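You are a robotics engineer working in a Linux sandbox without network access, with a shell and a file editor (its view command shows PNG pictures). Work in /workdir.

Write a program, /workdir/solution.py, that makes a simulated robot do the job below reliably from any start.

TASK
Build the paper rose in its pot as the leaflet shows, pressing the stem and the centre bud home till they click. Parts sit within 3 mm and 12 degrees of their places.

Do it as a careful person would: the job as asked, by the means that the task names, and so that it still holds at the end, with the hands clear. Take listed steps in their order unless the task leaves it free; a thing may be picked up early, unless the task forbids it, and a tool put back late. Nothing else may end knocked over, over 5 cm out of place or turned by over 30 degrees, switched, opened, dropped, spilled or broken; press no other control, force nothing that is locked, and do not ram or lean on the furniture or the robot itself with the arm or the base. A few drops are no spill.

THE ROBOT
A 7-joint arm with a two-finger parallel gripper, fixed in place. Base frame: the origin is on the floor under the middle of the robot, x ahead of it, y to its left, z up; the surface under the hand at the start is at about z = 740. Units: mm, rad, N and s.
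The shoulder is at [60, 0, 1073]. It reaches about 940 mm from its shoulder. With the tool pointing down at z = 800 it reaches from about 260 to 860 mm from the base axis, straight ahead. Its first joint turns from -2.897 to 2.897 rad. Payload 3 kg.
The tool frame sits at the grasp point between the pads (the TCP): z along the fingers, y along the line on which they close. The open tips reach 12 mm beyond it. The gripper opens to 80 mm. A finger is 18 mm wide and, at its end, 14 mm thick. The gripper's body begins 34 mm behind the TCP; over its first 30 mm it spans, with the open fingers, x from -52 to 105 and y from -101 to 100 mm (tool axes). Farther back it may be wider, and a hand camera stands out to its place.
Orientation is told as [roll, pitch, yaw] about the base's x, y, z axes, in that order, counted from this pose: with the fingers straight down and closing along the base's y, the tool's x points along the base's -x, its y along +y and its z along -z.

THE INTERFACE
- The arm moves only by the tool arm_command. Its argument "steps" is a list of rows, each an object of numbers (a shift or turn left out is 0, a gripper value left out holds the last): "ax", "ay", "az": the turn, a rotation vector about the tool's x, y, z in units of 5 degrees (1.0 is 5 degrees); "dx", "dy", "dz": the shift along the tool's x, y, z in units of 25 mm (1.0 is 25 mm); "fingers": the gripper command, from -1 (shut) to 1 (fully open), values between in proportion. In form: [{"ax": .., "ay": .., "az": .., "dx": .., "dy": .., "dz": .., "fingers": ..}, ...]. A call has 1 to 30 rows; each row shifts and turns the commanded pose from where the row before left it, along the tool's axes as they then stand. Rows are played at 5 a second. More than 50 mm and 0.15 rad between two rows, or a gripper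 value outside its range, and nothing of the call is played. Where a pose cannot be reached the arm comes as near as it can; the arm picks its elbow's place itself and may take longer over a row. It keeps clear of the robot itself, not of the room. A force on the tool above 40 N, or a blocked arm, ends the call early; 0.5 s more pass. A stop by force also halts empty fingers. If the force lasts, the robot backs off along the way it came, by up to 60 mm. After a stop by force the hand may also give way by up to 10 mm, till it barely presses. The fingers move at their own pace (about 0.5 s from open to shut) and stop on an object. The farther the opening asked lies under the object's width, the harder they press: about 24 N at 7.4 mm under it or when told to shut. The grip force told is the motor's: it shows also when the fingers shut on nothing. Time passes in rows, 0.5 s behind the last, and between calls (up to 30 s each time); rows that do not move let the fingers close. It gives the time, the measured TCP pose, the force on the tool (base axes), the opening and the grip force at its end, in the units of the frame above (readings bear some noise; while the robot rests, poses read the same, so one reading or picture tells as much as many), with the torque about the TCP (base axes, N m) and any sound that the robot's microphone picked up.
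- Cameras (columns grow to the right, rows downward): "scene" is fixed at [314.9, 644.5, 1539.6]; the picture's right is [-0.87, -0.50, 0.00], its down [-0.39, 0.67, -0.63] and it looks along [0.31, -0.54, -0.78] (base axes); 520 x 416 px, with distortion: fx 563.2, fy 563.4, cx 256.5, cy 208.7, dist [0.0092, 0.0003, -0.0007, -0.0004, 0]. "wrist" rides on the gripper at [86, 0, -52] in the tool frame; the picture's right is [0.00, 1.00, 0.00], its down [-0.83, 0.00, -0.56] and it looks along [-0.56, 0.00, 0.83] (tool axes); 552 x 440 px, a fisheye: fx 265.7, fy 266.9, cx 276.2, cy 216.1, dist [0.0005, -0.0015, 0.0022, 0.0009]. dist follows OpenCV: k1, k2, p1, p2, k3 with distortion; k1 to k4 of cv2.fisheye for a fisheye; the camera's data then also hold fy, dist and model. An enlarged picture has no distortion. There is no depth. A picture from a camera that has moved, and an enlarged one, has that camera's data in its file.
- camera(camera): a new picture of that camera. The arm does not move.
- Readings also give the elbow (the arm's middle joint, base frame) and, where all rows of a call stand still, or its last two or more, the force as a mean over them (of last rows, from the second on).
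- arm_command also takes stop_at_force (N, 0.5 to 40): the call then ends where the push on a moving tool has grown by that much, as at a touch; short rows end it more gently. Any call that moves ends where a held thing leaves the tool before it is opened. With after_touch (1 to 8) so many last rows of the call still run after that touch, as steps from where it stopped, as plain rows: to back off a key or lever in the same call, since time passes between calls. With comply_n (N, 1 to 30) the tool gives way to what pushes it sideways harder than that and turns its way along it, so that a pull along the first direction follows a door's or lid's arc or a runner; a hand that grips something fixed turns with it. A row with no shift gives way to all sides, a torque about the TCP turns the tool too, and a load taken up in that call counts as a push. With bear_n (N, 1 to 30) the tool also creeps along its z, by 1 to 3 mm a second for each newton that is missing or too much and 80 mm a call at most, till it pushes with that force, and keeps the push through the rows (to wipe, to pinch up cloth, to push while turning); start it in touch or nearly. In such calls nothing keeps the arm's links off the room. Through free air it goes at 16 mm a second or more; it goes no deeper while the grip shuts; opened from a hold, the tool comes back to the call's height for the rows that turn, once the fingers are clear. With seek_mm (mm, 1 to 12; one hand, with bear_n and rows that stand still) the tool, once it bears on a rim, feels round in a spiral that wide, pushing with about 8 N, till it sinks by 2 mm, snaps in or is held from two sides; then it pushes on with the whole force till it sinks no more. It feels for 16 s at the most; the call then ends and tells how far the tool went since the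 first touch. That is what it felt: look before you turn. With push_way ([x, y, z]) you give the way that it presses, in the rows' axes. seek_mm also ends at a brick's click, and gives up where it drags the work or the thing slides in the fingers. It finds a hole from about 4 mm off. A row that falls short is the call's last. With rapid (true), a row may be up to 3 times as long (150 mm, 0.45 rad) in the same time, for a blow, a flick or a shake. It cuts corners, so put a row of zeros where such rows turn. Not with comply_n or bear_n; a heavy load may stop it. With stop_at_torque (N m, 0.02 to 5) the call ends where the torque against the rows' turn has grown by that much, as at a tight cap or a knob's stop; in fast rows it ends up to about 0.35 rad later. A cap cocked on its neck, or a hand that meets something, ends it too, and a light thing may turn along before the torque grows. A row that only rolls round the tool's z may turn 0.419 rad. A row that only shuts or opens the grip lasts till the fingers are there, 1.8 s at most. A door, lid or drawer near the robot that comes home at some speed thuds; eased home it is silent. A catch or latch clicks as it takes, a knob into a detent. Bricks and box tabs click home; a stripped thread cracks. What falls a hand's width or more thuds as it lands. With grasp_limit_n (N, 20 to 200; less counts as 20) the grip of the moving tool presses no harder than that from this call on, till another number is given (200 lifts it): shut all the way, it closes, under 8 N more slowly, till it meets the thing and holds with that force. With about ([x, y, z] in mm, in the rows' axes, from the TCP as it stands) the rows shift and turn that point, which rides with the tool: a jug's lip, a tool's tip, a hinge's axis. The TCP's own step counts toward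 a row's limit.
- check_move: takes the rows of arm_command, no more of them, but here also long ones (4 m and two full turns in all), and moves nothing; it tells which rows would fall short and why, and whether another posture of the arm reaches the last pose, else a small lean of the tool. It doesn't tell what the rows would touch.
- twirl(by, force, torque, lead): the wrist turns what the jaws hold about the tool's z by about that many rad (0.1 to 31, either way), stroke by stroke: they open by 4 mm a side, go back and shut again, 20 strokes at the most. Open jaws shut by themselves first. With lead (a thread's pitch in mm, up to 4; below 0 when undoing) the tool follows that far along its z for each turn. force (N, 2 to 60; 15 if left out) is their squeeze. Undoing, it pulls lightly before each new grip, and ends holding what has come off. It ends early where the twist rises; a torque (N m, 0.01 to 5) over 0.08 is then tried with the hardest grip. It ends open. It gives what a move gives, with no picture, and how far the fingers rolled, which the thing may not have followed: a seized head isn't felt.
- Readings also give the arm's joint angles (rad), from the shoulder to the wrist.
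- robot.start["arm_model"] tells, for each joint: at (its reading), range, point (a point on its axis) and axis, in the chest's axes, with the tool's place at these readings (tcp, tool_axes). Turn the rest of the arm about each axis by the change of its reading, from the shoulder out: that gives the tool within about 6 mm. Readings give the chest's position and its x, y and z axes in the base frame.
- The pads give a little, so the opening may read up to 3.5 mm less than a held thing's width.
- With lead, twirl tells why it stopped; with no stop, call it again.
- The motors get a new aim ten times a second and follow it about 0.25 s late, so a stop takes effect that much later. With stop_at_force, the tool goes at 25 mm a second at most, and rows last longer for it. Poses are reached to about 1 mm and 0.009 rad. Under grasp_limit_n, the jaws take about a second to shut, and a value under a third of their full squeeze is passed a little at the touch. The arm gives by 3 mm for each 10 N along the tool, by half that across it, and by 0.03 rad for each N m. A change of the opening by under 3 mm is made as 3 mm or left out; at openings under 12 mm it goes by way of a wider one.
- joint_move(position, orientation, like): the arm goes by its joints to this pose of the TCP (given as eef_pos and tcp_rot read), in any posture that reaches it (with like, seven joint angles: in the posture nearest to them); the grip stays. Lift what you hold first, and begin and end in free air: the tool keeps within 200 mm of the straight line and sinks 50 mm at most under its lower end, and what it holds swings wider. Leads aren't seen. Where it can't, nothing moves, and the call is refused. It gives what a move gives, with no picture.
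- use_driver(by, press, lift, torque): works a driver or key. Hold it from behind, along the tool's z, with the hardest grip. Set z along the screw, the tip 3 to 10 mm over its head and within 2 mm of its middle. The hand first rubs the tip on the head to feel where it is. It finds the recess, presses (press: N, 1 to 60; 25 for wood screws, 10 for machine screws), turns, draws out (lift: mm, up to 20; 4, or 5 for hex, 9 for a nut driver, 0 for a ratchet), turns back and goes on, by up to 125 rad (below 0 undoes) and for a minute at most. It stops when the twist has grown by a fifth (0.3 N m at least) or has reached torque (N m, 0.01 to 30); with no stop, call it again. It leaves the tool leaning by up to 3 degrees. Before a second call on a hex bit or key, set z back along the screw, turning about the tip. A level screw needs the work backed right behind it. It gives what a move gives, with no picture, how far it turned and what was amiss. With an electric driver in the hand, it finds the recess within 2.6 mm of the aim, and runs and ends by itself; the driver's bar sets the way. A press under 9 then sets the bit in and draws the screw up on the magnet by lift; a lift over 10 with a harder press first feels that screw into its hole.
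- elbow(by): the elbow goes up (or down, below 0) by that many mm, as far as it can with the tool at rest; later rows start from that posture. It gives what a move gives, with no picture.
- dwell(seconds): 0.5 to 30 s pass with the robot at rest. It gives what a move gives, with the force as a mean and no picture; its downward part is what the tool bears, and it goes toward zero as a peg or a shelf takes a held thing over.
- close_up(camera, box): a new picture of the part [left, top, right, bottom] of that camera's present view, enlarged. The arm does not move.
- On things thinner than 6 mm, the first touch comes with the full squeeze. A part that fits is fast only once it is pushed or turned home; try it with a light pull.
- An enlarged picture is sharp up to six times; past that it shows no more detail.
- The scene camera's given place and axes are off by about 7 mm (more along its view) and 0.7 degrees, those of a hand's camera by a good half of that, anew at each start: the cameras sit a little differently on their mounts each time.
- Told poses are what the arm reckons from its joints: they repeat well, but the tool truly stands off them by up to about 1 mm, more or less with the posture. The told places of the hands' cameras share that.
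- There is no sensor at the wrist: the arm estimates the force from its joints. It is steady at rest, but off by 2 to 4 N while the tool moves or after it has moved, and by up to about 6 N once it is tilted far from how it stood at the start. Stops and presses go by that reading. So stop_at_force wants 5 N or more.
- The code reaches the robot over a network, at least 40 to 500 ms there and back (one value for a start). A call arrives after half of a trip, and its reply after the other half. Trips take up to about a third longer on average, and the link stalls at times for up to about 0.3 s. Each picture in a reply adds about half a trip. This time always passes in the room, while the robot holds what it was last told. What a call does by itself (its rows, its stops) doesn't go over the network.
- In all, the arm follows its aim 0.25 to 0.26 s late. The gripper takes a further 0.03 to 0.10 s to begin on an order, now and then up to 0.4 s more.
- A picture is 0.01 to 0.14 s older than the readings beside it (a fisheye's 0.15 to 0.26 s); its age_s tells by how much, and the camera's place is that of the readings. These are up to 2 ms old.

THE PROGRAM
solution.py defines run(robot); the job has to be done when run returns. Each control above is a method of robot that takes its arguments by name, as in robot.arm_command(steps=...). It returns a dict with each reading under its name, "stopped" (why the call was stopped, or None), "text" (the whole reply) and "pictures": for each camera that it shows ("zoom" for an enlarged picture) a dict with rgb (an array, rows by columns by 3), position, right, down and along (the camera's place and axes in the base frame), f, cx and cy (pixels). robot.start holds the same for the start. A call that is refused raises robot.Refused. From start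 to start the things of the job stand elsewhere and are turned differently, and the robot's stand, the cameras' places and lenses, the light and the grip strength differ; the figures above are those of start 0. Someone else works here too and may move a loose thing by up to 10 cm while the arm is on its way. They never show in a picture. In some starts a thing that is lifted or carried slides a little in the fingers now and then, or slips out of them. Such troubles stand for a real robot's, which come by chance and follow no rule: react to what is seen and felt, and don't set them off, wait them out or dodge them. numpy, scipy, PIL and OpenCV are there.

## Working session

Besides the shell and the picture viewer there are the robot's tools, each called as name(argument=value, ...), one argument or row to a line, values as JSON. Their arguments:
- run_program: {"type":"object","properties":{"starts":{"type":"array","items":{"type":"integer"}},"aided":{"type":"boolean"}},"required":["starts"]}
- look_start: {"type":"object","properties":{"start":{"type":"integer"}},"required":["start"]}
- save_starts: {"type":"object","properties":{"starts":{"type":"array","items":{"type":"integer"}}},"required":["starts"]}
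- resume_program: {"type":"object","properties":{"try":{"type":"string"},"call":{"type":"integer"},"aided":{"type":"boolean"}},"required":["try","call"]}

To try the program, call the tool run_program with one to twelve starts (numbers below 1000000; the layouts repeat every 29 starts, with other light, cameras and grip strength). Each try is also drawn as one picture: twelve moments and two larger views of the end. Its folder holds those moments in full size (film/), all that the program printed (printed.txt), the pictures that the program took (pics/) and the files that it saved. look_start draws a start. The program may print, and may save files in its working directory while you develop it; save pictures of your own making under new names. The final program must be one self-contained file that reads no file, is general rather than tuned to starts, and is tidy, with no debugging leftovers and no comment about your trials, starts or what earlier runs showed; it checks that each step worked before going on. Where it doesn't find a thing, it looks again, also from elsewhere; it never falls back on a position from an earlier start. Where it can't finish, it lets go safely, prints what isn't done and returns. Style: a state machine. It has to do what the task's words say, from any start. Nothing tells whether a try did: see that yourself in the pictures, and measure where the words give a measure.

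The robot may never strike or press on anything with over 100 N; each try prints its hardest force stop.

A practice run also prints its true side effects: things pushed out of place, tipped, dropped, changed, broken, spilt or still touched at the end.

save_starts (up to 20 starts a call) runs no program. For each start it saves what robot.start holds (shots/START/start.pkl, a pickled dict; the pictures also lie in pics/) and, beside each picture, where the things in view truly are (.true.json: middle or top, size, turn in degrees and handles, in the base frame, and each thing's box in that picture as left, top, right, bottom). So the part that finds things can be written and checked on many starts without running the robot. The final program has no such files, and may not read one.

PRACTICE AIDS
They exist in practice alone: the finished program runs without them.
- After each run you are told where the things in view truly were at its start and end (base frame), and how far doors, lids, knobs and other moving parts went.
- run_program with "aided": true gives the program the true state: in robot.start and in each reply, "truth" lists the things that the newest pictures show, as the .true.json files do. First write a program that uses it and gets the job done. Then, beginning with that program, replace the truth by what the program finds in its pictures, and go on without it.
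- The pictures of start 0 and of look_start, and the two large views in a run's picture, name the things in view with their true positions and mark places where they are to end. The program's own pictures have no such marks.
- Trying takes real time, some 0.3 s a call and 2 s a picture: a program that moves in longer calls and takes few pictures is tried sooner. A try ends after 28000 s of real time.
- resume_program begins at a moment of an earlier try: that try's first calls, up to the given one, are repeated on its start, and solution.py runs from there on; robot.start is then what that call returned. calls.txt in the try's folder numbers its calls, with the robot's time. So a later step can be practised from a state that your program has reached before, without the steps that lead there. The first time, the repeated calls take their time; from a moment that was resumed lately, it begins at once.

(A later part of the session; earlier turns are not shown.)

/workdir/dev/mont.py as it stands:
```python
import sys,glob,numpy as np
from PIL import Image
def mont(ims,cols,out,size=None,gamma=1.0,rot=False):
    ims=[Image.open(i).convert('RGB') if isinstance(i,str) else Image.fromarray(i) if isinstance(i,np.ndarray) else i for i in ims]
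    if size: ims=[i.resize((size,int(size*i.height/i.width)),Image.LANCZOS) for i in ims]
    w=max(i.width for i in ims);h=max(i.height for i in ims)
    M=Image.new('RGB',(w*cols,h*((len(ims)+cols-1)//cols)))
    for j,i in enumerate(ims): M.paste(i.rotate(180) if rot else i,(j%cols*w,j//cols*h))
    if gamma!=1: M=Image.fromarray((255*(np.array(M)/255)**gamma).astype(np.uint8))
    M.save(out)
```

```bash
cd /workdir && cat src/m4_site.py
```

```text
# ---------------------------------------------------------------- the work site

CELL = 2.0
MAP_LOW, MAP_HIGH = np.array([-560, -520]), np.array([560, 440])
MAP_X, MAP_Y = np.meshgrid(*[np.arange(a, b + 1, CELL) for a, b in zip(MAP_LOW, MAP_HIGH)])
ON_BOARD = (abs(MAP_X) <= BOARD_SIZE[0] / 2) & (abs(MAP_Y) <= BOARD_SIZE[1] / 2)


def greenness(rgb):
    light = np.log(rgb.astype(np.float32) + 4)
    return np.clip(light[..., 1] - np.maximum(light[..., 0], light[..., 2]), -0.06, 0.1)


def find_rectangle(green, cell, angles):
    """The board in a top view of greenness: contrast of its outline, middle (cells), angle."""
    best = (-np.inf, None, None)
    middle = (np.array(green.shape[::-1]) - 1) / 2

    def total(image, grown):
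        size = tuple(int(n) | 1 for n in np.round((BOARD_SIZE + 2 * grown) / cell))
        return cv2.boxFilter(image, -1, size, normalize=False, borderType=cv2.BORDER_CONSTANT)

    for angle in angles:
        warp = cv2.getRotationMatrix2D(tuple(middle), np.degrees(angle), 1)
        image = cv2.warpAffine(green, warp, green.shape[::-1])
        contrast = (total(image, 16) - 2 * total(image, 0) + total(image, -16)) * cell ** 2
        _, peak, _, spot = cv2.minMaxLoc(contrast / (32 * BOARD_SIZE.sum()))
        if peak > best[0]:
            best = (peak, cv2.invertAffineTransform(warp) @ [*spot, 1], angle)
    return best


def board_from_afar(views, height):
    """A first pose of the board from pictures of the whole table, or None."""
    x, y = np.meshgrid(np.arange(-200, 1400, 4.0), np.arange(-1200, 1200, 4.0))
    points = np.stack([x, y, np.full_like(x, height)], -1)
    green, count = np.zeros(x.shape, np.float32), np.zeros(x.shape, np.float32)
    for view in views:
        pixels, seen = view_of(view, points)
        green += seen * greenness(sampled(view.rgb, pixels))
        count += seen
    contrast, spot, angle = find_rectangle(green / np.maximum(count, 1), 4, rad(np.arange(0, 180, 2.5)))
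    if contrast < 0.05:
        return None
    place = points[0, 0] + np.r_[4 * spot, 0]
    facing_away = (yawed(angle)[:, 1] @ place) > 0
    return pose(yawed(angle + np.pi * (not facing_away)), place)


def view_of(view, points):
    """The pixels of points, and which of them lie in the picture and clear of the hand."""
    local = view.local(points)
    pixels = view.pixels(local)
    free = np.zeros(view.size[::-1], np.uint8)
    free[3:-3, 3:-3] = 255
    for triangle in view.blockers:
        corners = view.pixels(triangle).round().astype(np.int32)
        cv2.fillConvexPoly(free, corners, 0)
        cv2.polylines(free, [corners], True, 0, 25)
    seen = (sampled(free, pixels) == 255) & (local[..., 2] > 0.52 * norm(local, axis=-1))
    if len(view.blockers):
        seen &= local[..., 1] < 0.65 * local[..., 2]
    return pixels, seen


def colours(rgb, tint):
    """Redness and blueness against the board's own colour, and brightness, all as logarithms."""
    rgb = rgb.astype(np.float32) + 4
    light = np.log(rgb)
    return light[..., 0] - light[..., 1] - tint[0], light[..., 2] - light[..., 1] - tint[1], np.log(rgb.mean(-1))


def colour_mask(colour, red, blue):
    if colour == "green":
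        return (red < -0.17) & (blue < -0.48)
    if colour == "white":
        return (red > -0.04) & (red < 0.2) & (blue < -0.06) & (blue > -0.28)
    if colour == "cream":
        return (red > 0) & (red < 0.5) & (blue < -0.28)
    return (red > (0.25 if colour == "pink" else 0.55)) & (blue > -0.25)


@dataclass
class Blob:
    """A patch of one colour in a top view that may be a part."""
    colour: str
    place: np.ndarray
    size: np.ndarray
    heading: float
    hue: tuple
    doubt: float
    steepness: float

    def frame(self, part, board):
        """A rough pose of the part if this is it: upright, but for a stem, which cannot stand."""
        rotation = board[:3, :3] @ yawed(self.heading) @ turn([0, rad(90) * (part is STEM), 0])
        return pose(rotation, self.place - rotation @ part.shape.middle)

    def mismatch(self, part):
        red, blue = self.hue
        if self.colour != (part.colour if part.colour in ("green", "white", "cream") else "pink"):
            return 100.0
        hue = {"pink": max(red - 0.65, 0) / 0.1, "magenta": max(0.27 * red + 0.08 - blue, 0.8 - red, 0) / 0.1,
               "red": max(blue - 0.25 * red, 0.8 - red, 0) / 0.1}.get(part.colour, 0)
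        sizes = [part.size] + [(20, 18)] * (part is BUD)
        size = min(norm(np.log(self.size / size) / [0.14, 0.2]) for size in sizes)
        return min(np.hypot(size, hue) + self.doubt, 100.0)


class TopView:
    """A wide picture, redrawn over the map at the height of the board's top."""

    def __init__(self, view, board):
        self.view = view
        self.points = carried(board, np.stack([MAP_X, MAP_Y, 0 * MAP_X], -1))
        pixels, self.seen = view_of(view, self.points)
        self.rgb = sampled(view.rgb, pixels)
        rays = view.camera[:3, 3] - self.points
        self.steepness = self.seen * rays[..., 2] / norm(rays, axis=-1)

    def tint(self):
        red, blue, _ = colours(self.rgb[self.seen & ON_BOARD], (0, 0))
        return np.median(red), np.median(blue)

    def read_colours(self, tint):
        """Marks what is bare mat or bare board."""
        self.red, self.blue, light = colours(self.rgb, tint)
        grain = 3 * np.exp(-light)
        mat = np.hypot(self.red + 0.26, self.blue + 0.2) < 0.11 + grain
        level = np.clip(40 * (light - 0.5 * mat), 0, 255).astype(np.uint8)
        self.bright = level - cv2.medianBlur(level, 61).astype(float) > 40 * 0.3
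        grey = np.hypot(self.red, self.blue) < 0.13 + grain
        board = grey & ON_BOARD & ~(self.bright & (self.blue < -0.05))
        edge = ndimage.binary_dilation(ON_BOARD, iterations=3) & ~ndimage.binary_erosion(ON_BOARD, iterations=3)
        mixed = edge & (self.red < 0.1) & (abs(self.blue - 0.77 * self.red) < 0.11)
        self.bare = mat | board | mixed

    def blobs(self):
        for colour in ("green", "white", "cream", "pink"):
            mask = colour_mask(colour, self.red, self.blue) & (self.steepness > 0.55)
            if colour == "white":
                mask = ndimage.binary_closing(mask & ~self.bare, iterations=2)
            if colour != "green":
                mask = ndimage.binary_opening(mask, iterations=2)
            labels, _ = ndimage.label(ndimage.binary_dilation(mask, iterations=1 + (colour == "green")))
            for index, box in enumerate(ndimage.find_objects(labels), 1):
                box = tuple(slice(max(side.start - 5, 0), side.stop + 5) for side in box)
                grown = labels[box] == index
                own = grown & mask[box]
                if not 25 < own.sum() < 2000:
                    continue
                ring = ndimage.binary_dilation(grown, iterations=4) & ~ndimage.binary_dilation(grown, iterations=1)
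                doubt = 6 * (~self.bare[box][ring]).mean() + 6 * (~self.seen[box][ring]).mean()
                cells = np.c_[MAP_X[box][own], MAP_Y[box][own]]
                axes = np.linalg.eigh(np.cov(cells.T))[1][:, ::-1]
                steepness = self.steepness[box][own].mean()
                place = self.points[box][own].mean(0)
                ray = self.view.camera[:3, 3] - place
                place = place + ray / ray[2] * (12 - BOARD_THICKNESS * (not ON_BOARD[box][own].any()))
                yield Blob(colour, place, np.ptp(cells @ axes, axis=0) + 1, bearing(axes[:, 0]),
                           (np.median(self.red[box][own]), np.median(self.blue[box][own])), doubt, steepness)


def leaflet_edge(covered):
    """The ends of the leaflet's foot: the longest straight front of what stands behind the board, or None."""
    behind = ndimage.binary_opening(covered & (MAP_Y > BOARD_SIZE[1] / 2 + 4), np.ones((15, 3)))
    x, y = MAP_X[0], np.where(behind.any(0), MAP_Y[behind.argmax(0), 0], np.nan)
    best = []
    for i in range(0, len(x) - 100, 5):
        slope = (y[i + 100] - y[i]) / (x[i + 100] - x[i])
        on_line = abs(y[i] + slope * (x - x[i]) - y) < 4
        runs, _ = ndimage.label(ndimage.binary_closing(on_line, iterations=12) | on_line)
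        chosen = np.flatnonzero(on_line & (runs == runs[i]))
        best = max(best, chosen, key=len)
    if len(best) * CELL < 280:
        return None
    ends = x[best[[0, -1]]]
    return np.c_[ends, np.polyval(np.polyfit(x[best], y[best], 1), ends)]


class Site:
    """The board's pose and a map of heights over it, for keeping the hand clear of things."""

    def __init__(self, board):
        self.board, self.loose, self.placed = board, {}, {}
        self.set_board(board)
        self.leaflet = np.array([[-280.0, 150], [280, 150]])
        self.clutter = np.zeros_like(MAP_X)
        self.covered = np.zeros_like(ON_BOARD)
        self.tint = np.zeros(2)

    def set_board(self, board):
        self.placed = {part: board @ inv(self.board) @ frame for part, frame in self.placed.items()}
        self.board = board
        self.pot = pose(board[:3, :3], place_of(board, POT_ON_BOARD))

    def trace_board(self, views):
        """Improves the board's pose from wide pictures taken over it."""
        tops = [TopView(view, self.board) for view in views]
        weights = [top.steepness ** 8 for top in tops]
        green = sum(greenness(top.rgb) * weight for top, weight in zip(tops, weights)) / (sum(weights) + 1e-9)
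        contrast, spot, angle = find_rectangle(green.astype(np.float32), CELL, rad(np.arange(-5, 5.1, 0.5)))
        if contrast < 0.05:
            raise Setback("the board is not where it seemed to be")
        self.set_board(self.board @ pose(yawed(angle), np.r_[MAP_LOW + CELL * spot, 0]))

    def survey(self, views):
        """Maps the leaflet and other clutter from wide pictures; returns the blobs that may be parts."""
        tops = [TopView(view, self.board) for view in views]
        self.tint = np.array(max(tops, key=lambda top: top.steepness[ON_BOARD].sum()).tint())
        for top in tops:
            top.read_colours(self.tint)
        steep = np.array([top.steepness > 0.55 for top in tops])
        self.covered = steep.any(0) & ~(steep & [top.bare for top in tops]).any(0)
        edge = leaflet_edge(self.covered)
        if edge is not None:
            self.leaflet = edge
        blobs = []
        found = [blob for top in tops for blob in top.blobs() if not self.is_rose(blob, top.view)]
        for blob in sorted(found, key=lambda blob: blob.doubt - 8 * blob.steepness):
            if all(norm((blob.place - other.place)[:2]) > 22 or blob.colour != other.colour for other in blobs):
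                blobs.append(blob)
        return blobs

    def is_rose(self, blob, view):
        """Whether the line of sight to the blob passes through the pot or what stands in it."""
        ray = view.camera[:3, 3] - blob.place
        top = 90 if self.placed else 0
        heights = self.pot[2, 3] + np.linspace(-POT_HEIGHT + 10, top, 12) - blob.place[2]
        offsets = norm((blob.place + np.outer(heights / ray[2], ray) - self.pot[:3, 3])[:, :2], axis=1)
        return (offsets < np.where(heights < POT_HEIGHT, 44, 5 + 26 * (len(self.placed) > 3))).any()

    def map_clutter(self):
        """Gives heights to all that the survey saw, but for the parts and fixtures that have their own."""
        covered = self.covered & (self.distances(self.pot[:3, 3]) > 62 + 25 * bool(self.placed))
        covered &= ~ndimage.binary_dilation(np.isfinite(self.leaflet_heights()), iterations=3)
        for part, frame in self.loose.items():
            covered &= self.distances(place_of(frame, part.shape.middle)) > min(part.size[0], 88) / 2 + 7
        covered = ndimage.binary_opening(covered, np.ones((2, 2)))
        depth = ndimage.distance_transform_edt(covered) * CELL
        self.clutter = np.where(covered, np.clip(1.5 * depth + 4, 11, 85), 0)

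    def on_board(self, point):
        return place_of(inv(self.board), point)

    def distances(self, point):
        x, y, _ = self.on_board(point)
        return np.hypot(MAP_X - x, MAP_Y - y)

    def leaflet_heights(self):
        start, end = self.leaflet
        x, y = (end - start) / norm(end - start)
        along = (MAP_X - start[0]) * x + (MAP_Y - start[1]) * y
        behind = (MAP_Y - start[1]) * x - (MAP_X - start[0]) * y
        inside = (along > -8) & (along < norm(end - start) + 8) & (behind > -4) & (behind < 210)
        return np.where(inside, np.minimum(3.2 * (behind + 4), 265), -np.inf)

    def heights(self, without=()):
        """Heights over the board's top of all that stands there, but for some parts."""
        heights = np.where(ON_BOARD, 0.0, -BOARD_THICKNESS) + self.clutter
        heights = np.maximum(heights, self.leaflet_heights())
        heights[self.distances(place_of(self.board, HOLDER_ON_BOARD)) < 13] = 21
        for peg in PEGS_ON_BOARD:
            heights[self.distances(place_of(self.board, peg)) < 3.5] = 8
        for radius, top in ((50, 12), (47, POT_HEIGHT)):
            heights[self.distances(self.pot[:3, 3]) < radius] = top
        for part, frame in {**self.loose, **self.placed}.items():
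            if part not in without:
                points = carried(inv(self.board) @ frame, part.shape.points)
                np.maximum.at(heights, self.cells(points), points[:, 2])
        return heights.astype(np.float32)

    def levels(self, point, radius):
        """The lowest and the highest bare surface within that radius of the point."""
        on_board = ON_BOARD[self.distances(point) < radius]
        return self.board[2, 3] - BOARD_THICKNESS * np.array([not on_board.all(), not on_board.any()])

    def rested(self, part, frame):
        """The pose of a part, raised if it seems to sink a little into the table or the board."""
        points = carried(inv(self.board) @ frame, part.shape.corners)
        on_board = (abs(points[:, :2]) < BOARD_SIZE / 2 - 3).all(1)
        sunk = -(points[:, 2] + BOARD_THICKNESS * ~on_board).min()
        return shifted(frame, sunk * UP) if 0 < sunk < 3 else frame

    def stem(self):
        return self.placed[STEM] if self.placed else self.loose[STEM]

    def mouth(self):
        """Where the next part begins to go on: the stem's tip, or the hole in the pot."""
        if self.placed:
            return place_of(self.placed[STEM], STEM_LENGTH * UP)
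        return self.pot[:3, 3] - 3 * UP

    def home(self, part):
        return pose(self.pot[:3, :3] @ yawed(part.phase), np.r_[self.mouth()[:2], self.pot[2, 3] + part.seat])

    def before_last(self):
        """The site as it will be when all parts but the last are in place."""
        site = copy(self)
        site.placed = {part: self.home(part) for part in PARTS[:-1]}
        site.loose = {}
        return site

    def rose(self, without=()):
        """The mesh of the pot and of what is in place on it."""
        meshes = [part.shape.mesh_at(frame) for part, frame in self.placed.items() if part not in without]
        return joined(meshes + [POT.mesh_at(self.pot)] * (POT not in without))

    def rose_points(self):
        return np.concatenate([carried(self.pot, POT.corners)]
                              + [carried(frame, part.shape.points[:900]) for part, frame in self.placed.items()])

    @staticmethod
    def cells(points):
        index = np.clip((points[..., :2] - MAP_LOW) / CELL + 0.5, 0, (MAP_HIGH - MAP_LOW) / CELL).astype(np.intp)
        return index[..., 1], index[..., 0]


class Room:
    """Free space at one moment, at a tight and at a wide berth."""

    def __init__(self, site, without=()):
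        self.site = site
        self.bare = site.heights(without)
        self.tight, self.wide = [cv2.dilate(self.bare, cv2.getStructuringElement(cv2.MORPH_ELLIPSE, (n, n)))
                                 for n in (3, 13)]

    def gap(self, frames, points, heights):
        """For each frame, the least height of the points that it carries over the map."""
        frames = (inv(self.site.board) @ frames).astype(np.float32)
        gaps = []
        for first in range(0, len(frames), 200):
            local = carried(frames[first:first + 200], points)
            gaps.append((local[..., 2] - heights[self.site.cells(local)]).min(1))
        return np.concatenate(gaps) if gaps else np.zeros(0)


BODY_POINTS = np.r_[surface_points(HAND_BOXES[:4], 7), surface_points(HAND_BOXES[4:], 17)]


def hand_points(*openings):
    return np.concatenate([BODY_POINTS] + [surface_points(finger_boxes(opening), 3.7) for opening in openings])
```

```bash
cd /workdir && cat src/m5_plan.py; cat dev/spy.py; cat dev/rep.py; cat dev/lib.py
```

```text
# ---------------------------------------------------------------- ways and viewpoints

def tool_rotations(leans, yaws):
    """Tool rotations for every lean (level turn vector) and yaw."""
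    return (turn(leans)[:, None] @ yawed(np.asarray(yaws)) @ HAND_DOWN).reshape(-1, 3, 3)


def outward_leans(point, degrees):
    """Leans that point the fingers away from the robot, or towards it if below 0."""
    return np.outer(rad(degrees), yawed(bearing(point)) @ [0, -1, 0])


class Pilot:
    """Takes the hand from place to place and to viewpoints without touching anything."""

    def __init__(self, arm, eye, site):
        self.arm, self.eye, self.site = arm, eye, site
        self.load = np.zeros((0, 3))

    def points(self):
        return np.r_[hand_points(self.arm.width), self.load]

    def route(self, start, goal, room, points):
        """Waypoints of a clear way: straight, or else up, across and down. None if there is none."""
        level, ends = self.site.board[2, 3], np.stack([start, goal])
        least = min(room.gap(ends, points, room.tight).min(), 3) - 1
        top = ends[:, 2, 3].max()
        ways = [[start, goal]]
        for height, inward in ((top, 0), (top + 35, 0), (level + 190, 0), (level + 240, 0), (level + 240, 80),
                               (level + 330, 140)):
            over = shifted(ends, np.outer(np.maximum(height - ends[:, 2, 3], 0), UP))
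            near = shifted(over, -inward * yawed(bearing(over[:, :3, 3]))[..., 0])
            ways.append([start, over[0], near[0], near[1], over[1], goal])
        for way in ways:
            legs = [between(a, b, 10) for a, b in zip(way, way[1:])]
            across = np.concatenate(legs[1:-1] or legs)
            path = np.concatenate(legs)
            if (room.gap(across, points, room.wide).min() > 10 and room.gap(path, points, room.tight).min() > least
                    and np.isfinite(self.arm.strain(path[::3])).all()):
                return way[1:]
        return None

    def path(self, waypoints, step=36.0):
        """The rows' poses through the waypoints, with a pause at each corner."""
        legs = [np.r_[between(a, b, step), b[None]] for a, b in zip([self.arm.aim] + waypoints, waypoints)
                if not np.allclose(a, b, atol=1e-3)]
        return np.concatenate(legs or [self.arm.aim[None]])

    def can_travel(self, goal, then=(), room=None):
        """The way to the goal if it, and the poses that are to follow, can be reached; else None."""
        way = self.route(self.arm.aim, goal, room or Room(self.site), self.points())
        return way if way and self.arm.can_follow(self.path(way + list(then))) else None

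    def travel(self, goal, then=(), room=None):
        """Goes to the goal if it can; tells whether it did."""
        way = self.can_travel(goal, then, room)
        if way:
            self.arm.follow(self.path(way, 30 if len(self.load) else 42))
        return bool(way)

    def viewpoints(self, target, rotations, rows, distances, columns):
        """Tool poses that put the target at those angles of the picture: one group for each choice of
        rotation, row and distance, and in it one pose for each column."""
        mount = self.eye.mount
        row, distance, column = np.meshgrid(rad(rows), distances, rad(columns), indexing="ij")
        rays = np.stack([np.sin(column), np.cos(column) * np.sin(row), np.cos(column) * np.cos(row)], -1)
        in_tool = carried(mount, (rays * distance[..., None]).reshape(-1, 3))
        tools = pose(rotations[:, None], target - in_tool @ flipped(rotations))
        return tools.reshape(-1, len(columns), 4, 4)

    def look(self, target, radius, groups, steep=rad(70), above=None, cost=0.0):
        """Takes pictures of the target from the best group of viewpoints; wide ones if there is no radius."""
        room, flat = Room(self.site), groups.reshape(-1, 4, 4)
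        rays = (flat @ self.eye.mount)[:, :3, 3] - target
        elevation = np.arcsin(rays[:, 2] / norm(rays, axis=1))
        cost = (np.repeat(cost + np.zeros(len(groups)), groups.shape[1]) + 40 * abs(elevation - steep)
                + 10 * tool_tilt(flat) + 0.08 * norm(rays, axis=1)
                + 5 * abs(tool_coordinates(flat)[:, 6] - tool_coordinates(self.arm.aim)[6]))
        cost += np.where(room.gap(flat, self.points(), room.wide) > 8, 0, np.inf)
        if above is not None:
            cost += 60 * self.hidden(room, target, rays, radius, above)
        clear = np.isfinite(cost)
        cost[clear] += self.arm.strain(flat[clear])
        cost = cost.reshape(len(groups), -1).mean(1)
        for _ in range(12):
            if np.isinf(cost.min()):
                break
            group, views = groups[cost.argmin()], []
            for tool in sorted(group, key=lambda frame: norm(frame[:3, 3] - self.arm.aim[:3, 3])):
                if not self.travel(tool, room=room):
                    break
                views.append(self.eye.zoom(target, radius) if radius else self.eye.wide())
            else:
                return views
            cost[cost.argmin()] = np.inf
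            cost += 15 * (angle_between(groups[:, 0], group[0]) < 0.01)
        raise Setback("no viewpoint is in reach")

    def hidden(self, room, target, rays, radius, above):
        """The share of a disc round the target that things taller than `above` hide along each ray."""
        disc = target + np.r_[[[0, 0, 0]], yawed(np.arange(6) * np.pi / 3)[..., 0] * radius * 0.5]
        points = disc[:, None] + rays[:, None, None] * np.linspace(0.02, 0.9, 50)[:, None]
        local = carried(inv(self.site.board), points)
        tops = room.tight[self.site.cells(local)]
        return ((tops > local[..., 2]) & (tops > above - self.site.board[2, 3])).any(2).mean(1)

    def overview(self, x, y):
        """A wide picture from high over that place of the board."""
        target = place_of(self.site.board, (x, y, 0))
        yaw = bearing(self.site.board[:3, 1])
        rotations = tool_rotations(outward_leans(target, [-15, -8, 0, 10, 20]), [yaw])
        return self.look(target, None, self.viewpoints(target, rotations, [-15], [350], [0]), rad(90))[0]

    def look_twice(self, target, radius, turned=0.0):
        """Two enlarged pictures of a thing on the table from either side of it."""
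        yaws = bearing(target) + turned + rad([0, 45, -45, 90, -90, 135, 180])
        rotations = tool_rotations(outward_leans(target, [0, 15, 30]), yaws)
        groups = self.viewpoints(target, rotations, [-20, -8], [160, 200, 250], [-22, 22])
        return self.look(target, radius, groups, above=target[2] + 25)

    def look_like(self, target, radius, tool):
        """Two enlarged pictures with the hand turned much like that pose, so that the errors of both cancel."""
        lean, yaw = tool_coordinates(tool)[3:6], tool_coordinates(tool)[6]
        leans = np.r_[np.outer([1, 0.65, 0.3], lean), lean / 2 + outward_leans(target, [15])]
        rotations = tool_rotations(leans, yaw + rad([0, 35, -35]))
        groups = np.concatenate([self.viewpoints(target, rotations, [2, -14, -30], [135, 165, 210], columns)
                                 for columns in ([-20, 20], [-36, 0], [0, 36])])
        askew = np.repeat([0, 6, 6], len(groups) // 3)
        return self.look(target, radius, groups, cost=60 * angle_between(groups[:, 0], tool) + askew)


# ---------------------------------------------------------------- grips

GAPE, APPROACH = 8, 40
FINGER_CORNERS = [(x * side, 0, z) for x, z in ((9, 12), (10.5, -7), (10.5, -30)) for side in (-1, 1)]


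@dataclass
class Grip:
    tool: np.ndarray        # the tool's pose in the part's frame
    width: float
    cost: float


def box_gaps(tools, points, boxes):
    """For each tool pose, the least distance of the points from boxes that ride on the tool."""
    low, high = np.array(boxes, np.float32).transpose(1, 0, 2)[:, :, None]
    gaps = []
    for frame in inv(tools):
        local = carried(frame, points).astype(np.float32)
        gaps.append((np.maximum(np.maximum(low - local, local - high), 0) ** 2).sum(-1).min())
    return np.sqrt(gaps)


def ranked(cost):
    """The indices of the finite costs, the lowest first."""
    return np.argsort(cost)[:np.isfinite(cost).sum()]


def all_grips(part, frame, spot, endwise):
    """Poses of the tool in the part's frame for all ways to grip it at a spot, how poor each is, and a
    number that alike grips share. An endwise grip closes along the part's axis."""
    if part is CALYX:
        turns = np.arange(5) * FIFTH - np.pi / 2        # one sepal on one pad, two on the other
    elif part in LAYERS:
        turns = rad(np.arange(0, 180, 12))
    else:
        turns = rad(np.arange(0, 1 if endwise else 180, 15)) + (bearing(frame[2]) if tilt_of(frame) > 0.2 else 0)
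    grid = np.meshgrid(turns, rad(np.arange(-180, 180, 5)), [0, np.pi], np.arange(-6, 7, 2.0),
                       np.arange(1, 10.1, 1.0), indexing="ij")
    turned, pitch, flip, aside, ahead = (values.ravel() for values in grid)
    rotations = turn([rad(90) * endwise, 0, 0]) @ turn(np.outer(pitch, [0, 1, 0])) @ HAND_DOWN @ yawed(flip)
    grips = pose(yawed(turned)) @ pose(rotations, spot) @ pose(place=-np.c_[aside, 0 * aside, ahead])
    cost = 15 / (9 - abs(aside)) + 15 / (12 - ahead) + 15 * endwise + 8 * abs(aside) * (part is CALYX)
    cost += 2 * (tool_tilt(grips) / rad(30)) ** 2 + 2 * (tool_tilt(frame @ grips) / rad(25)) ** 2
    if part in LAYERS:
        cost += 30 * abs(wrapped(turned, FIFTH / 2))
    return grips, cost, np.arange(len(grips)) // grid[0][0, 0, 0].size * 2 + (ahead > 9)


class Planner:
    """Chooses how to grip a part, how to hold it over the stem, and where to put it down."""

    def __init__(self, arm, eye, site):
        self.arm, self.eye, self.site = arm, eye, site

    def picks(self, part, frame, spot, width, threading=False, endwise=False):
        """The grips at a spot that are clear and in reach where the part lies, the best first."""
        grips, cost, kind = all_grips(part, frame, spot, endwise)
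        keep = tool_tilt(frame @ grips) < rad(56)
        if threading:
            spare = carried(grips, FINGER_CORNERS)[..., 2].min(1) - part.floor
            keep &= (spare > -0.01) & (tool_tilt(grips) < rad(101))
            cost += (part is BUD) * 8 / (abs(spare) + 1.5)
        grips, cost, kind = grips[keep], cost[keep], kind[keep]
        cost += threading * 4 * (tool_tilt(grips) / rad(50)) ** 4
        if threading and not part.period:
            sight = place_of(grips, self.eye.mount[:3, 3]) - spot
            cost += 100 * np.maximum(sight[:, 2] / norm(sight, axis=1) - 0.7, 0)

        room, fingers = Room(self.site, (part, STEM)), finger_boxes(width + GAPE)
        tips = surface_points(fingers[::2] + finger_boxes(width)[::2], 5)
        gaps = room.gap(frame @ grips, tips[tips[:, 2] > 5], room.tight)
        cost += np.where(gaps > 0.6, 4 / np.maximum(gaps, 0.6), np.inf)
        own = part.shape.points[:700]
        best = {}
        for index in ranked(cost):
            if kind[index] not in best and len(best) < 300:
                if box_gaps(grips[index][None], own, HAND_BOXES + fingers)[0] > 0.5:
                    best[kind[index]] = index
        grips, cost = grips[list(best.values())], cost[list(best.values())]

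        tools = frame @ grips
        for back in (0, 10, 20, APPROACH):
            ways = tools @ pose(place=-back * UP)
            gaps = room.gap(ways, BODY_POINTS, room.tight)
            cost += np.where(gaps > 1.5, 30 / np.maximum(gaps, 1.5), np.inf)
            cost[room.gap(ways, surface_points(fingers, 3.7), room.tight) < 0.3] = np.inf
            if part is not STEM:
                stem = carried(self.site.stem(), np.outer(np.arange(STEM_LENGTH + 1), UP))
                cost[box_gaps(ways, stem, HAND_BOXES + fingers) < 7] = np.inf
        cost += 0.3 * np.maximum(20 - room.gap(tools, BODY_POINTS, room.wide), 0)
        cost += np.maximum(self.arm.strain(tools), self.arm.strain(shifted(tools, 45 * UP)))
        return [Grip(grips[index], width, cost[index]) for index in ranked(cost)]

    def mountings(self, part, grips):
        """For each grip, the tool's poses with the part at the mouth in each of its turns, and their costs.
        The sprig may go on turned wrongly, as that lets it be taken again from a better side."""
        yaws = rad(np.arange(0, 360, 18))
        wrong = abs(wrapped(yaws, part.period or yaws[1])) > 0.01
        if part is not SPRIG:
            yaws, wrong = yaws[~wrong], wrong[~wrong]
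        tools = pose(self.site.pot[:3, :3] @ yawed(yaws + part.phase), self.site.mouth()) @ grips[:, None]
        flat, room = tools.reshape(-1, 4, 4), Room(self.site, (STEM,))
        low = shifted(flat, -(22 if part is STEM else 8) * UP)
        cost = np.where(room.gap(low, BODY_POINTS, room.tight) > 5, 0, np.inf)
        cost += 0.2 * np.maximum(25 - room.gap(low, BODY_POINTS, room.wide), 0)
        clear = np.isfinite(cost)
        cost[clear] += np.max([self.arm.strain(shifted(flat[clear], rise * UP)) for rise in (-10, 60)], 0)
        cost += 1.5 * abs(tool_coordinates(flat)[:, 6] - bearing(flat[:, :3, 3]))
        return tools, cost.reshape(tools.shape[:2]) + 30 * wrong

    def grips(self, part, frame):
        """Grips with which the part can go straight on to the stem, the best first; else any that lift it."""
        grips = self.picks(part, frame, part.grip, part.width, threading=True)[:80]
        if grips:
            cost = [grip.cost for grip in grips] + self.mountings(part, np.array([g.tool for g in grips]))[1].min(1)
            grips = [grips[index] for index in ranked(cost)]
        if not grips:
            spots = [part.grip] + [z * UP for z in {STEM: (30, 50, 70), SPRIG: (4,), BUD: (7, 15)}.get(part, ())]
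            grips = [grip for spot in spots for grip in self.picks(part, frame, spot, part.width)]
            if part is BUD:
                grips += self.picks(part, frame, part.shape.middle, 32, endwise=True)
            grips.sort(key=lambda grip: grip.cost)
        return grips

    def depth(self, part, tool):
        """How far the tool can sink from that pose at the mouth before the hand comes near the rose."""
        depths = np.arange(0, self.site.mouth()[2] - self.site.home(part)[2, 3] - (3.4 if part is BUD else 1.5), 0.5)
        tools, room = shifted(tool, -np.outer(depths, UP)), Room(self.site, (STEM,))
        boxes = HAND_BOXES + finger_boxes(part.width - 2) + finger_boxes(part.width + 6)
        clear = (box_gaps(tools, self.site.rose_points(), boxes) > 1.2) & (room.gap(tools, BODY_POINTS, room.tight) > 4)
        clear &= np.repeat(np.isfinite(self.arm.strain(tools[::8])), 8)[:len(tools)]
        return depths[max(np.argmin(np.r_[clear, False]) - 1, 0)]

    def put_downs(self, part, hold):
        """Tool poses that set the held part on a free spot of the board, the best first: upright if it can be,
        else lying with its top towards the robot, which suits a slanted grip."""
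        room = Room(self.site)
        free = ndimage.distance_transform_edt(room.bare == 0)[::8, ::8] * CELL
        spots = carried(self.site.board, np.stack([MAP_X, MAP_Y, 0 * MAP_X], -1)[::8, ::8])
        merit = np.minimum(free, 45) + 0.1 * np.minimum(self.site.distances(self.site.pot[:3, 3])[::8, ::8], 200)
        merit -= 0.1 * abs(norm(spots[..., :2], axis=-1) - 600)
        spots = spots.reshape(-1, 3)[np.argsort(-merit, axis=None)[:18:3]]
        pitches = turn(np.outer(rad(np.arange(-60, 61, 5)), [0, 1, 0]))
        rotations = (yawed(rad(np.arange(0, 360, 30)))[:, None] @ pitches @ HAND_DOWN).reshape(-1, 3, 3)
        frames = pose(rotations) @ hold
        feet = place_of(frames, part.shape.middle)
        feet[:, 2] = carried(frames, part.shape.corners)[..., 2].min(1)
        tools = pose(rotations, spots[:, None] - feet).reshape(-1, 4, 4)
        frames = tools @ hold
        outward = (frames[:, :3, 2] * yawed(bearing(frames[:, :3, 3]))[..., 0]).sum(1)
        lying = 80 * abs(tilt_of(frames) - rad(110 if part is SPRIG else 90)) + 25 + 10 * outward
        upright = 80 * tilt_of(frames) + 1000 * (part is STEM)
        cost = 5 * tool_tilt(tools) + np.minimum(upright, lying + 1000 * (part in LAYERS))
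        clear = room.gap(tools, BODY_POINTS, room.tight) > 6
        clear &= room.gap(tools, surface_points(finger_boxes(self.arm.width + GAPE), 5), room.tight) > -0.5
        return tools[clear][ranked(cost[clear] + self.arm.strain(tools[clear]))]


# ---- development wrapper
import pickle, time, traceback
_Fit = Fit
LOG = []; FITS = []; TRUTH = {}; NOW = [0, 0]; B = []
class Fit(_Fit):
    def __init__(s, *a, **k):
        _Fit.__init__(s, *a, **k); s.args = (a[3:], k); s.truth = dict(TRUTH); s.tool = B[0].arm.tool.copy(); FITS.append(s)
def _name(shape): return next((n for n, v in [(p.name, p.shape) for p in PARTS] + [('tip', STEM_TIP), ('pot', POT)] if v is shape), 'rose')
def _view(v): return {k: x for k, x in v.__dict__.items() if k not in ('smooth', 'edge_maps')}
def run(robot):
    out = open('trace.txt', 'w')
    class Spy:
        def __getattr__(s, n):
            a = getattr(robot, n)
            if n in ('start', 'Refused'): return a
            def f(**k):
                r = a(**k); NOW[1] += 1
                if 't' in r: NOW[0] = r['t']
                for t in r.get('truth', []) or []: TRUTH[t['name']] = t
                if n == 'arm_command' and ((r.get('stopped') and 'as was asked' not in r['text']) or 'heard' in r['text'] or 'reach' in r['text']):
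                    out.write('      call %d %s z%.1f %s\n' % (NOW[1], {a: b for a, b in k.items() if a != 'steps'}, r['eef_pos'][2], [l[:110] for l in r['text'].split('\n') if 'stopped' in l or 'heard' in l or 'reach' in l]))
                if n == 'check_move' and 'fall short' in r['text']: out.write('      check: %s\n' % r['text'][:200].replace('\n', ' '))
                return r
            return f
    b = Builder(Spy()); B.append(b); feel = b.arm.feel
    def felt(goal, force, step=1.0):
        r = feel(goal, force, step)
        if b.hold is not None and b.goal is not None and norm((b.goal - b.arm.tool @ b.hold)[:2, 3]) < 9:
            d = (b.arm.tool @ b.hold - b.goal)[:3, 3]; e = yawed(bearing((b.arm.tool @ b.eye.mount - b.goal)[:3, 3])).T @ d
            out.write('      feel %s %s\n' % (r, e.round(1)))
        return r
    b.arm.feel = felt
    def wrap(name):
        m = getattr(b, name)
        def f():
            del FITS[:]; t0 = time.process_time(); c0 = NOW[1]; res = 'EXC'
            try:
                r = m(); res = ''; return r
            except Exception as e:
                res = 'SETBACK %s' % e; raise
            finally:
                fits = FITS[:] if name not in ('locate', 'calibrate') else sorted(FITS, key=lambda f: -f.quality)[:1]
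                out.write('%d t%.0f %s %s cpu%.1f w%.1f tilt%+.0f %s %s\n' % (c0, NOW[0], name, b.part.name[:5], time.process_time() - t0, b.arm.width, np.degrees(tool_tilt(b.arm.tool)) * np.sign(b.arm.tool[2, 0]),
                    ' '.join('[%s q%.2f %s %s]' % (_name(f.shape)[:3], f.quality, ','.join('%.1f' % x for x in f.change[:3]), ','.join('%.0f' % x for x in np.degrees(f.change[3:6]))) for f in fits[:9]), res)); out.flush()
                LOG.append(dict(state=name, part=b.part.name, call=c0, res=res, truth=dict(TRUTH), tool=b.arm.tool.copy(), hold=b.hold, goal=b.goal, mount=b.eye.mount, width=b.arm.width,
                    site=dict(board=b.site.board, leaflet=b.site.leaflet, tint=b.site.tint, loose={p.name: f for p, f in b.site.loose.items()}, placed={p.name: f for p, f in b.site.placed.items()}, clutter=b.site.clutter),
                    fits=[dict(shape=_name(f.shape), guess=f.guess, frame=f.frame, q=f.quality, args=f.args, truth=f.truth, tool=f.tool, views=[_view(v) for v in f.views]) for f in fits]))
        f.__name__ = name; setattr(b, name, f)
    for name in 'find_board calibrate survey locate reach grasp inspect put_down aim thread push_stem release press verify recover finish give_up'.split(): wrap(name)
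    import builtins; said = []; globals()['print'] = lambda t: said.append(t.replace(' petal layer', '')[:48] if 'Trace' not in t and 'line' not in t else t)
    try: b.run()
    except Exception: print(traceback.format_exc()[-900:])
    builtins.print('; '.join(said)); pickle.dump(LOG, open('log.pkl', 'wb'))
"""Summary of runs: end state against the truth, misses in threading."""
import sys,glob,re,pickle,numpy as np
for d in sorted(sum([glob.glob('/workdir/runs/%s_start*'%r) for r in sys.argv[1:]],[]),key=lambda d:int(d.split('start')[1])):
    o=[];feel=[]
    for l in open(d+'/trace.txt'):
        w=l.split()
        if w[0]=='feel': feel.append(('T' if w[1]=='True' else '')+re.sub(r'\s+',' ',l[l.index('['):].strip()).replace('[ ','['))
        elif w[0] in('call','check:'):
            if 'stopped' in l: o.append('STOP(%s)'%l[l.index('stopped')+8:][:70].strip())
        else:
            if w[2]=='thread' and len(feel)>2: o.append(w[3]+''.join(feel[:-1][:4]))
            if w[2]=='put_down': o.append('put:'+w[3])
            if 'SETBACK' in l: o.append('%s/%s!'%(w[2],w[3]))
            if w[2]=='thread' and w[3]=='centr': o.append('bud'+re.search(r'tilt(\S+)',l).group(1))
            feel=[]
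    print(d.split('start')[1],' '.join(o))
import sys,pickle,json,time,glob,os
for _f in sorted(glob.glob('/workdir/src/m[1-6]*.py')): exec(compile(open(_f).read(),_f,'exec'))
from mont import mont
np.set_printoptions(suppress=True,linewidth=200)
def mkview(d):
    v=View.__new__(View); v.__dict__.update(d)
    if 'fingers' in d: v.blockers=d['fingers']
    return v
def logs(pat=('018','019')):
    out={}
    for p in pat:
        for f in glob.glob(f'/workdir/runs/{p}_start*/log.pkl'): out[int(f.split('start')[1].split('/')[0])]=pickle.load(open(f,'rb'))
    return dict(sorted(out.items()))
TN={'stem':'rose stem','calyx':'green calyx'}
def tname(p): return TN.get(p.name,p.name)
class Plot:
    def __init__(s,x0,x1,y0,y1,n=700):
        s.r=(x0,x1,y0,y1); s.n=n; s.im=np.full((n,n,3),255,np.uint8)
        for v in np.arange(-4,4,.25):
            a=s.px(v,v); c=(150,150,150) if v%1==0 else (225,225,225)
            cv2.line(s.im,(a[0],0),(a[0],n),c); cv2.line(s.im,(0,a[1]),(n,a[1]),c); cv2.putText(s.im,'%g'%v,(a[0],n-4),0,.35,(0,0,0)); cv2.putText(s.im,'%g'%v,(0,a[1]),0,.35,(0,0,0))
    def px(s,x,y): x0,x1,y0,y1=s.r; return int((x-x0)/(x1-x0)*s.n),int((y1-y)/(y1-y0)*s.n)
    def dots(s,q,c,r=3):
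        for x,y in np.reshape(q,(-1,2)): cv2.circle(s.im,s.px(x,y),r,c,-1)
COL=dict(zip([p.name for p in PARTS],[(0,0,0),(0,120,0),(0,255,0),(150,150,150),(230,190,0),(255,150,180),(220,0,200),(110,0,0),(255,0,0)]))

def drawn(shape,frame,view,gamma=.7):
    o=Outline(shape,frame,view,7); im=(255*(view.rgb/255)**gamma).astype(np.uint8)
    for a,b in zip(o.pixels,o.weights): cv2.circle(im,tuple(np.round(a*8).astype(int)),10,(0,255,255) if b>.5 else (255,255,0),-1,cv2.LINE_AA,3)
    return im
def label(im,t):
    cv2.putText(im,t,(6,26),0,.9,(255,255,255),2); return im
```

```bash
cd /workdir && ls runs/023_start10 && sed -n 170,186p runs/023_start10/calls.txt | cut -c1-400; grep -n -i "block" runs/023_start10/trace.txt | cut -c1-300; sed -n 1,40p runs/023_start10/trace.txt | cut -c1-250
```

```text
calls.txt
film
film.png
log.pkl
pics
printed.txt
solution.py
trace.txt
170 172.6 s dwell
171 172.7 s close_up
172 173.7 s arm_command
173 174.7 s arm_command
174 175.8 s dwell
175 176.6 s arm_command
176 177.8 s dwell
177 180.8 s arm_command
178 181.9 s dwell
179 182.0 s close_up
180 185.5 s arm_command
181 186.6 s dwell
182 188.1 s arm_command
183 189.2 s dwell
184 189.3 s close_up
185 189.7 s check_move
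186 190.1 s check_move
25:      call 180 {'stop_at_force': 6} z860.6 ['stopped in row 13: the arm was blocked (forearm on something outside); the commanded pose is now the measured ']
26:167 t186 thread leaf  cpu0.4 w12.7 tilt-74 [lea q0.92 -0.0,0.0,0.0 0,-0,-0] [lea q0.91 0.1,0.0,-0.1 -0,-0,-0] SETBACK a move ended early: stopped in row 13: the arm was blocked (forearm on something outside); the commanded pose is now the measured one
0 t10 find_board stem cpu0.7 w80.0 tilt+15  
13 t29 calibrate stem cpu3.9 w80.0 tilt-0 [pot q0.63 -0.9,0.3,-0.0 -0,-0,-0] 
33 t44 survey stem cpu0.6 w80.0 tilt+15  
45 t50 locate stem cpu0.3 w80.0 tilt+0 [tip q0.96 1.3,-0.2,-0.7 0,-0,0] 
53 t56 reach stem cpu1.5 w14.0 tilt+5 [ste q0.89 -0.8,-0.1,-0.1 -0,1,-1] 
58 t69 grasp stem cpu0.1 w4.9 tilt+5 [ste q0.76 0.2,-0.3,0.4 0,-2,-0] 
70 t70 inspect stem cpu0.1 w4.9 tilt+5 [ste q0.83 -0.5,-0.4,0.2 -0,4,2] 
72 t76 aim stem cpu0.5 w4.9 tilt-0 [pot q0.80 0.3,-0.1,0.1 -0,-0,-0] 
      feel True [ 0.2 -0.2 -0.3]
      feel False [ 1.1 -0.6 -7.5]
      feel False [  0.8  -0.5 -19. ]
81 t106 thread stem cpu0.4 w5.4 tilt+5 [ste q0.86 -0.4,0.1,0.6 0,0,-0] [ste q0.98 -0.6,-0.1,-1.8 0,-5,-1] [ste q0.96 0.1,-0.0,-0.0 -0,1,-0] 
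      call 112 {'stop_at_force': 20} z864.4 ['heard: snap']
      feel False [ -1.3  -0.1 -22.3]
111 t109 push_stem stem cpu0.0 w5.4 tilt+4  
112 t112 release stem cpu0.0 w13.4 tilt+5  
114 t117 verify stem cpu0.3 w13.4 tilt-0 [tip q0.93 0.4,0.2,-0.8 0,-0,-0] 
122 t124 locate centr cpu2.1 w13.4 tilt+0 [cen q0.90 -0.3,0.7,-1.4 -10,-9,-11] 
130 t132 locate leaf  cpu1.1 w13.4 tilt-0 [lea q0.88 1.3,3.4,-0.4 -15,-0,-9] 
138 t142 reach leaf  cpu0.5 w21.4 tilt+36 [lea q0.93 -0.4,0.1,-0.2 -0,0,-0] 
143 t155 grasp leaf  cpu0.2 w12.7 tilt+36 [lea q0.86 0.5,-0.8,0.4 1,0,1] 
155 t156 inspect leaf  cpu0.1 w12.7 tilt+36 [lea q0.90 0.3,-0.7,0.5 0,-0,1] 
157 t170 aim leaf  cpu1.1 w12.7 tilt-74 [tip q0.95 -0.3,0.6,0.1 -0,0,0] 
      feel False [-0.6 -0.  -9.3]
      call 180 {'stop_at_force': 6} z860.6 ['stopped in row 13: the arm was blocked (forearm on something outside); the commanded pose is now the measured ']
167 t186 thread leaf  cpu0.4 w12.7 tilt-74 [lea q0.92 -0.0,0.0,0.0 0,-0,-0] [lea q0.91 0.1,0.0,-0.1 -0,-0,-0] SETBACK a move ended early: stopped in row 13: the arm was blocked (forearm on something outside); the commanded pose is now the measured on
180 t188 recover leaf  cpu0.0 w12.7 tilt-75  
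182 t189 inspect leaf  cpu0.1 w12.7 tilt-75 [lea q0.92 0.1,-0.0,-0.1 0,-0,-0] 
184 t196 aim leaf  cpu0.6 w12.7 tilt-75 [tip q0.96 0.4,0.1,0.3 -0,-0,-0] 
      feel False [-0.4  0.1 -8. ]
      call 208 {'stop_at_force': 6} z870.4 ['out of reach, approached as far as the arm can: row 10 (row 10: joint 2, 5 at its end (1 is at the shoulder); ']
193 t213 thread leaf  cpu0.3 w12.7 tilt-74 [lea q0.91 0.0,0.0,-0.0 -0,-0,-0] [lea q0.91 0.1,-0.0,-0.1 -0,-0,-0] SETBACK a move ended early: out of reach
208 t215 recover leaf  cpu0.0 w12.7 tilt-74  
210 t216 inspect leaf  cpu0.1 w12.7 tilt-74 [lea q0.92 0.0,0.0,-0.1 -0,-0,-0] 
212 t223 aim leaf  cpu0.6 w12.7 tilt-75 [tip q0.94 -0.2,-0.1,0.4 -0,0,-0] 
      feel False [-0.3  0.4 -8. ]
      call 234 {'stop_at_force': 6} z867.5 ['out of reach, approached as far as the arm can: row 11 (row 11: joint 2, 5 at its end (1 is at the shoulder); ']
221 t238 thread leaf  cpu0.3 w12.7 tilt-74 [lea q0.91 0.1,0.0,-0.0 0,0,-0] [lea q0.91 -0.0,-0.0,-0.0 0,-0,0] SETBACK a move ended early: out of reach
234 t240 recover leaf  cpu0.0 w12.7 tilt-74  
      check: would fall short: row 18, 19, 20, 21, 22, 23, 24, 25, 26, 27, 28 (row 18: joint 3, 5 at its end (1 is at the shoulder); short by 15.0 mm and 0.227 rad; another posture of the arm reaches the last pose
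```

View /workdir/runs/023_start10/film.png

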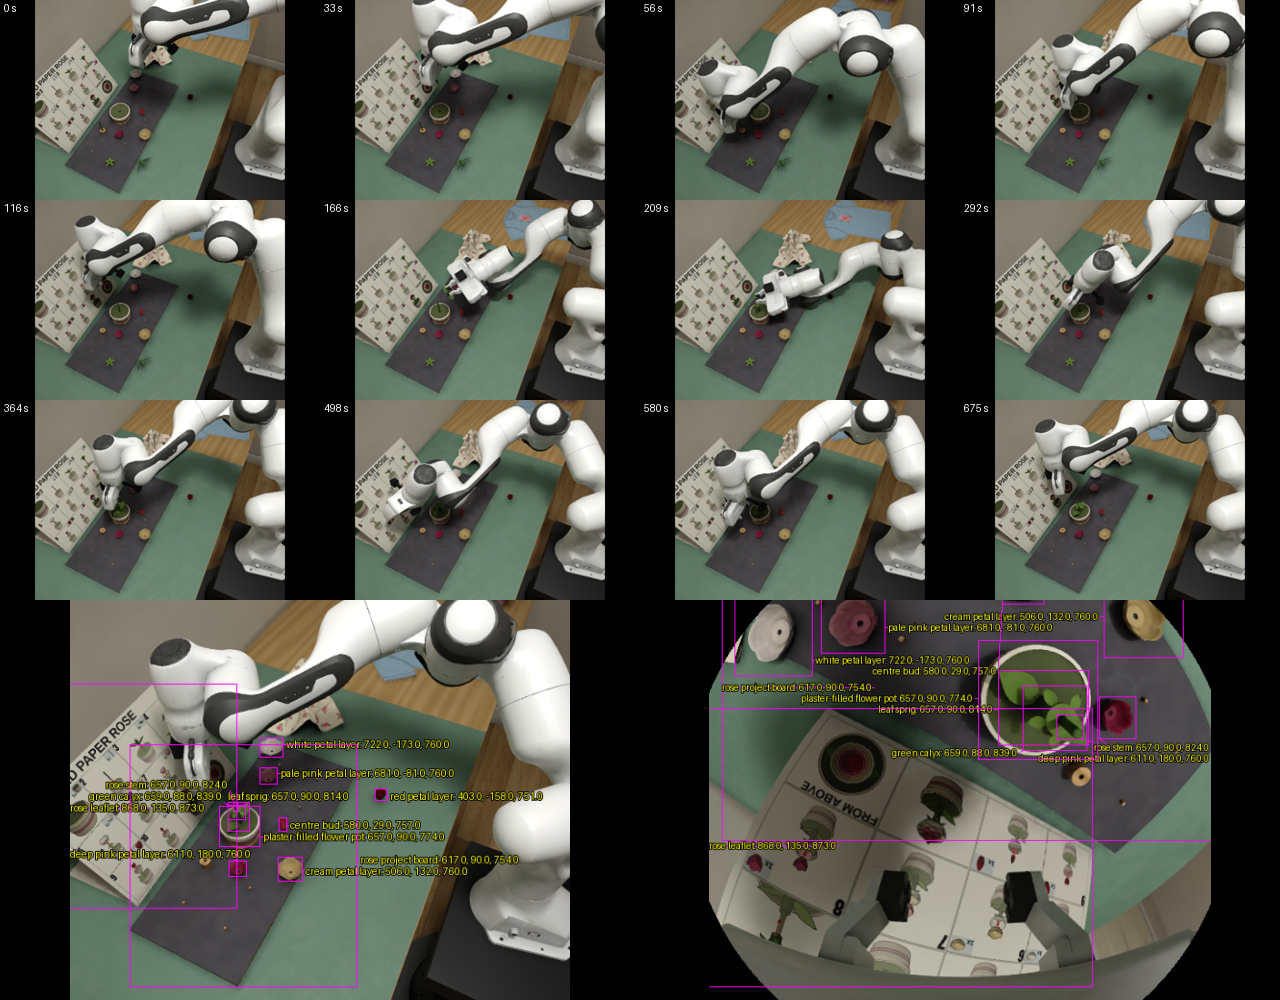

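```bash
cd /workdir && ls runs/023_start10/film runs/023_start10/pics | head -40; cat dev/t_plan.py | head -40
```

```text
runs/023_start10/film:
00_0s.png
01_33s.png
02_56s.png
03_91s.png
04_116s.png
05_166s.png
06_209s.png
07_292s.png
08_364s.png
09_498s.png
10_580s.png
11_675s.png

runs/023_start10/pics:
000_scene.json
000_scene.png
000_wrist.json
000_wrist.png
001_scene.json
001_scene.png
005_wrist.json
005_wrist.png
010_wrist.json
010_wrist.png
014_wrist.json
014_wrist.png
019_zoom.json
019_zoom.png
023_zoom.json
023_zoom.png
028_zoom.json
028_zoom.png
032_zoom.json
032_zoom.png
037_zoom.json
037_zoom.png
042_wrist.json
042_wrist.png
047_wrist.json
from lib import *
from multiprocessing import Pool
H=pickle.load(open("corr.pkl","rb")); A=logs(); R=pickle.load(open('loc.pkl','rb'))
class Rb: start=pickle.load(open('/workdir/shots/0/start.pkl','rb'))
def sg(t): return np.degrees(tool_tilt(t))*np.sign(t[2,0])
def job(s):
    L=A[s]; site=Site(L['board']); site.survey([mkview(d).moved_to(d["camera"]@H[s]) for d in L["over"]]); arm=Arm(Rb); eye=Eye(arm); pl=Planner(arm,eye,site)
    site.loose={p:site.rested(p,R[s][p.name][0]) for p in PARTS[1:]}; site.loose[STEM]=site.board@pose(place=HOLDER_ON_BOARD); site.map_clutter(); o=[]
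    t0=time.time()
    for p in PARTS:
        F=site.loose[p]; g=pl.grips(p,F); del site.loose[p]
        if not len(g): o.append(p.name[:3]+' NONE')
        else:
            G=g[0].tool; T,c=pl.mountings(p,G[None]); t=T[0,c[0].argmin()]; ct=place_of(inv(G),p.grip); d=pl.depth(p,t)
            if abs(sg(t))>15 or len(g)<8 or c.min()>5 or p is BUD: o.append('%s n%d p%+d t%+d(%.0f,%.0f) w%d c%.0f d%.1f'%(p.name[:3],len(g),sg(F@G),sg(t),ct[0],ct[2],g[0].width,c.min(),d))
            if d<3 or np.isinf(c.min()):
                arm.width=g[0].width; D=pl.put_downs(p,inv(G)); o.append('PUT n%d t%+d tilt%d'%(len(D),sg(D[0]),np.degrees(tilt_of(D[0]@inv(G)))))
        site.placed[p]=site.home(p)
        if p is STEM and not Planner(arm,eye,site.before_last()).grips(BUD,site.loose[BUD]):
            g=pl.grips(BUD,site.loose[BUD]); o.append('EARLY n%d'%len(g)+(' p%+d c%.0f'%(sg(site.loose[BUD]@g[0].tool),g[0].cost) if g else ''))
    print(s,' | '.join(o),'%.1fs'%(time.time()-t0),flush=True)
with Pool(2) as P: P.map(job,list(A),1)
```

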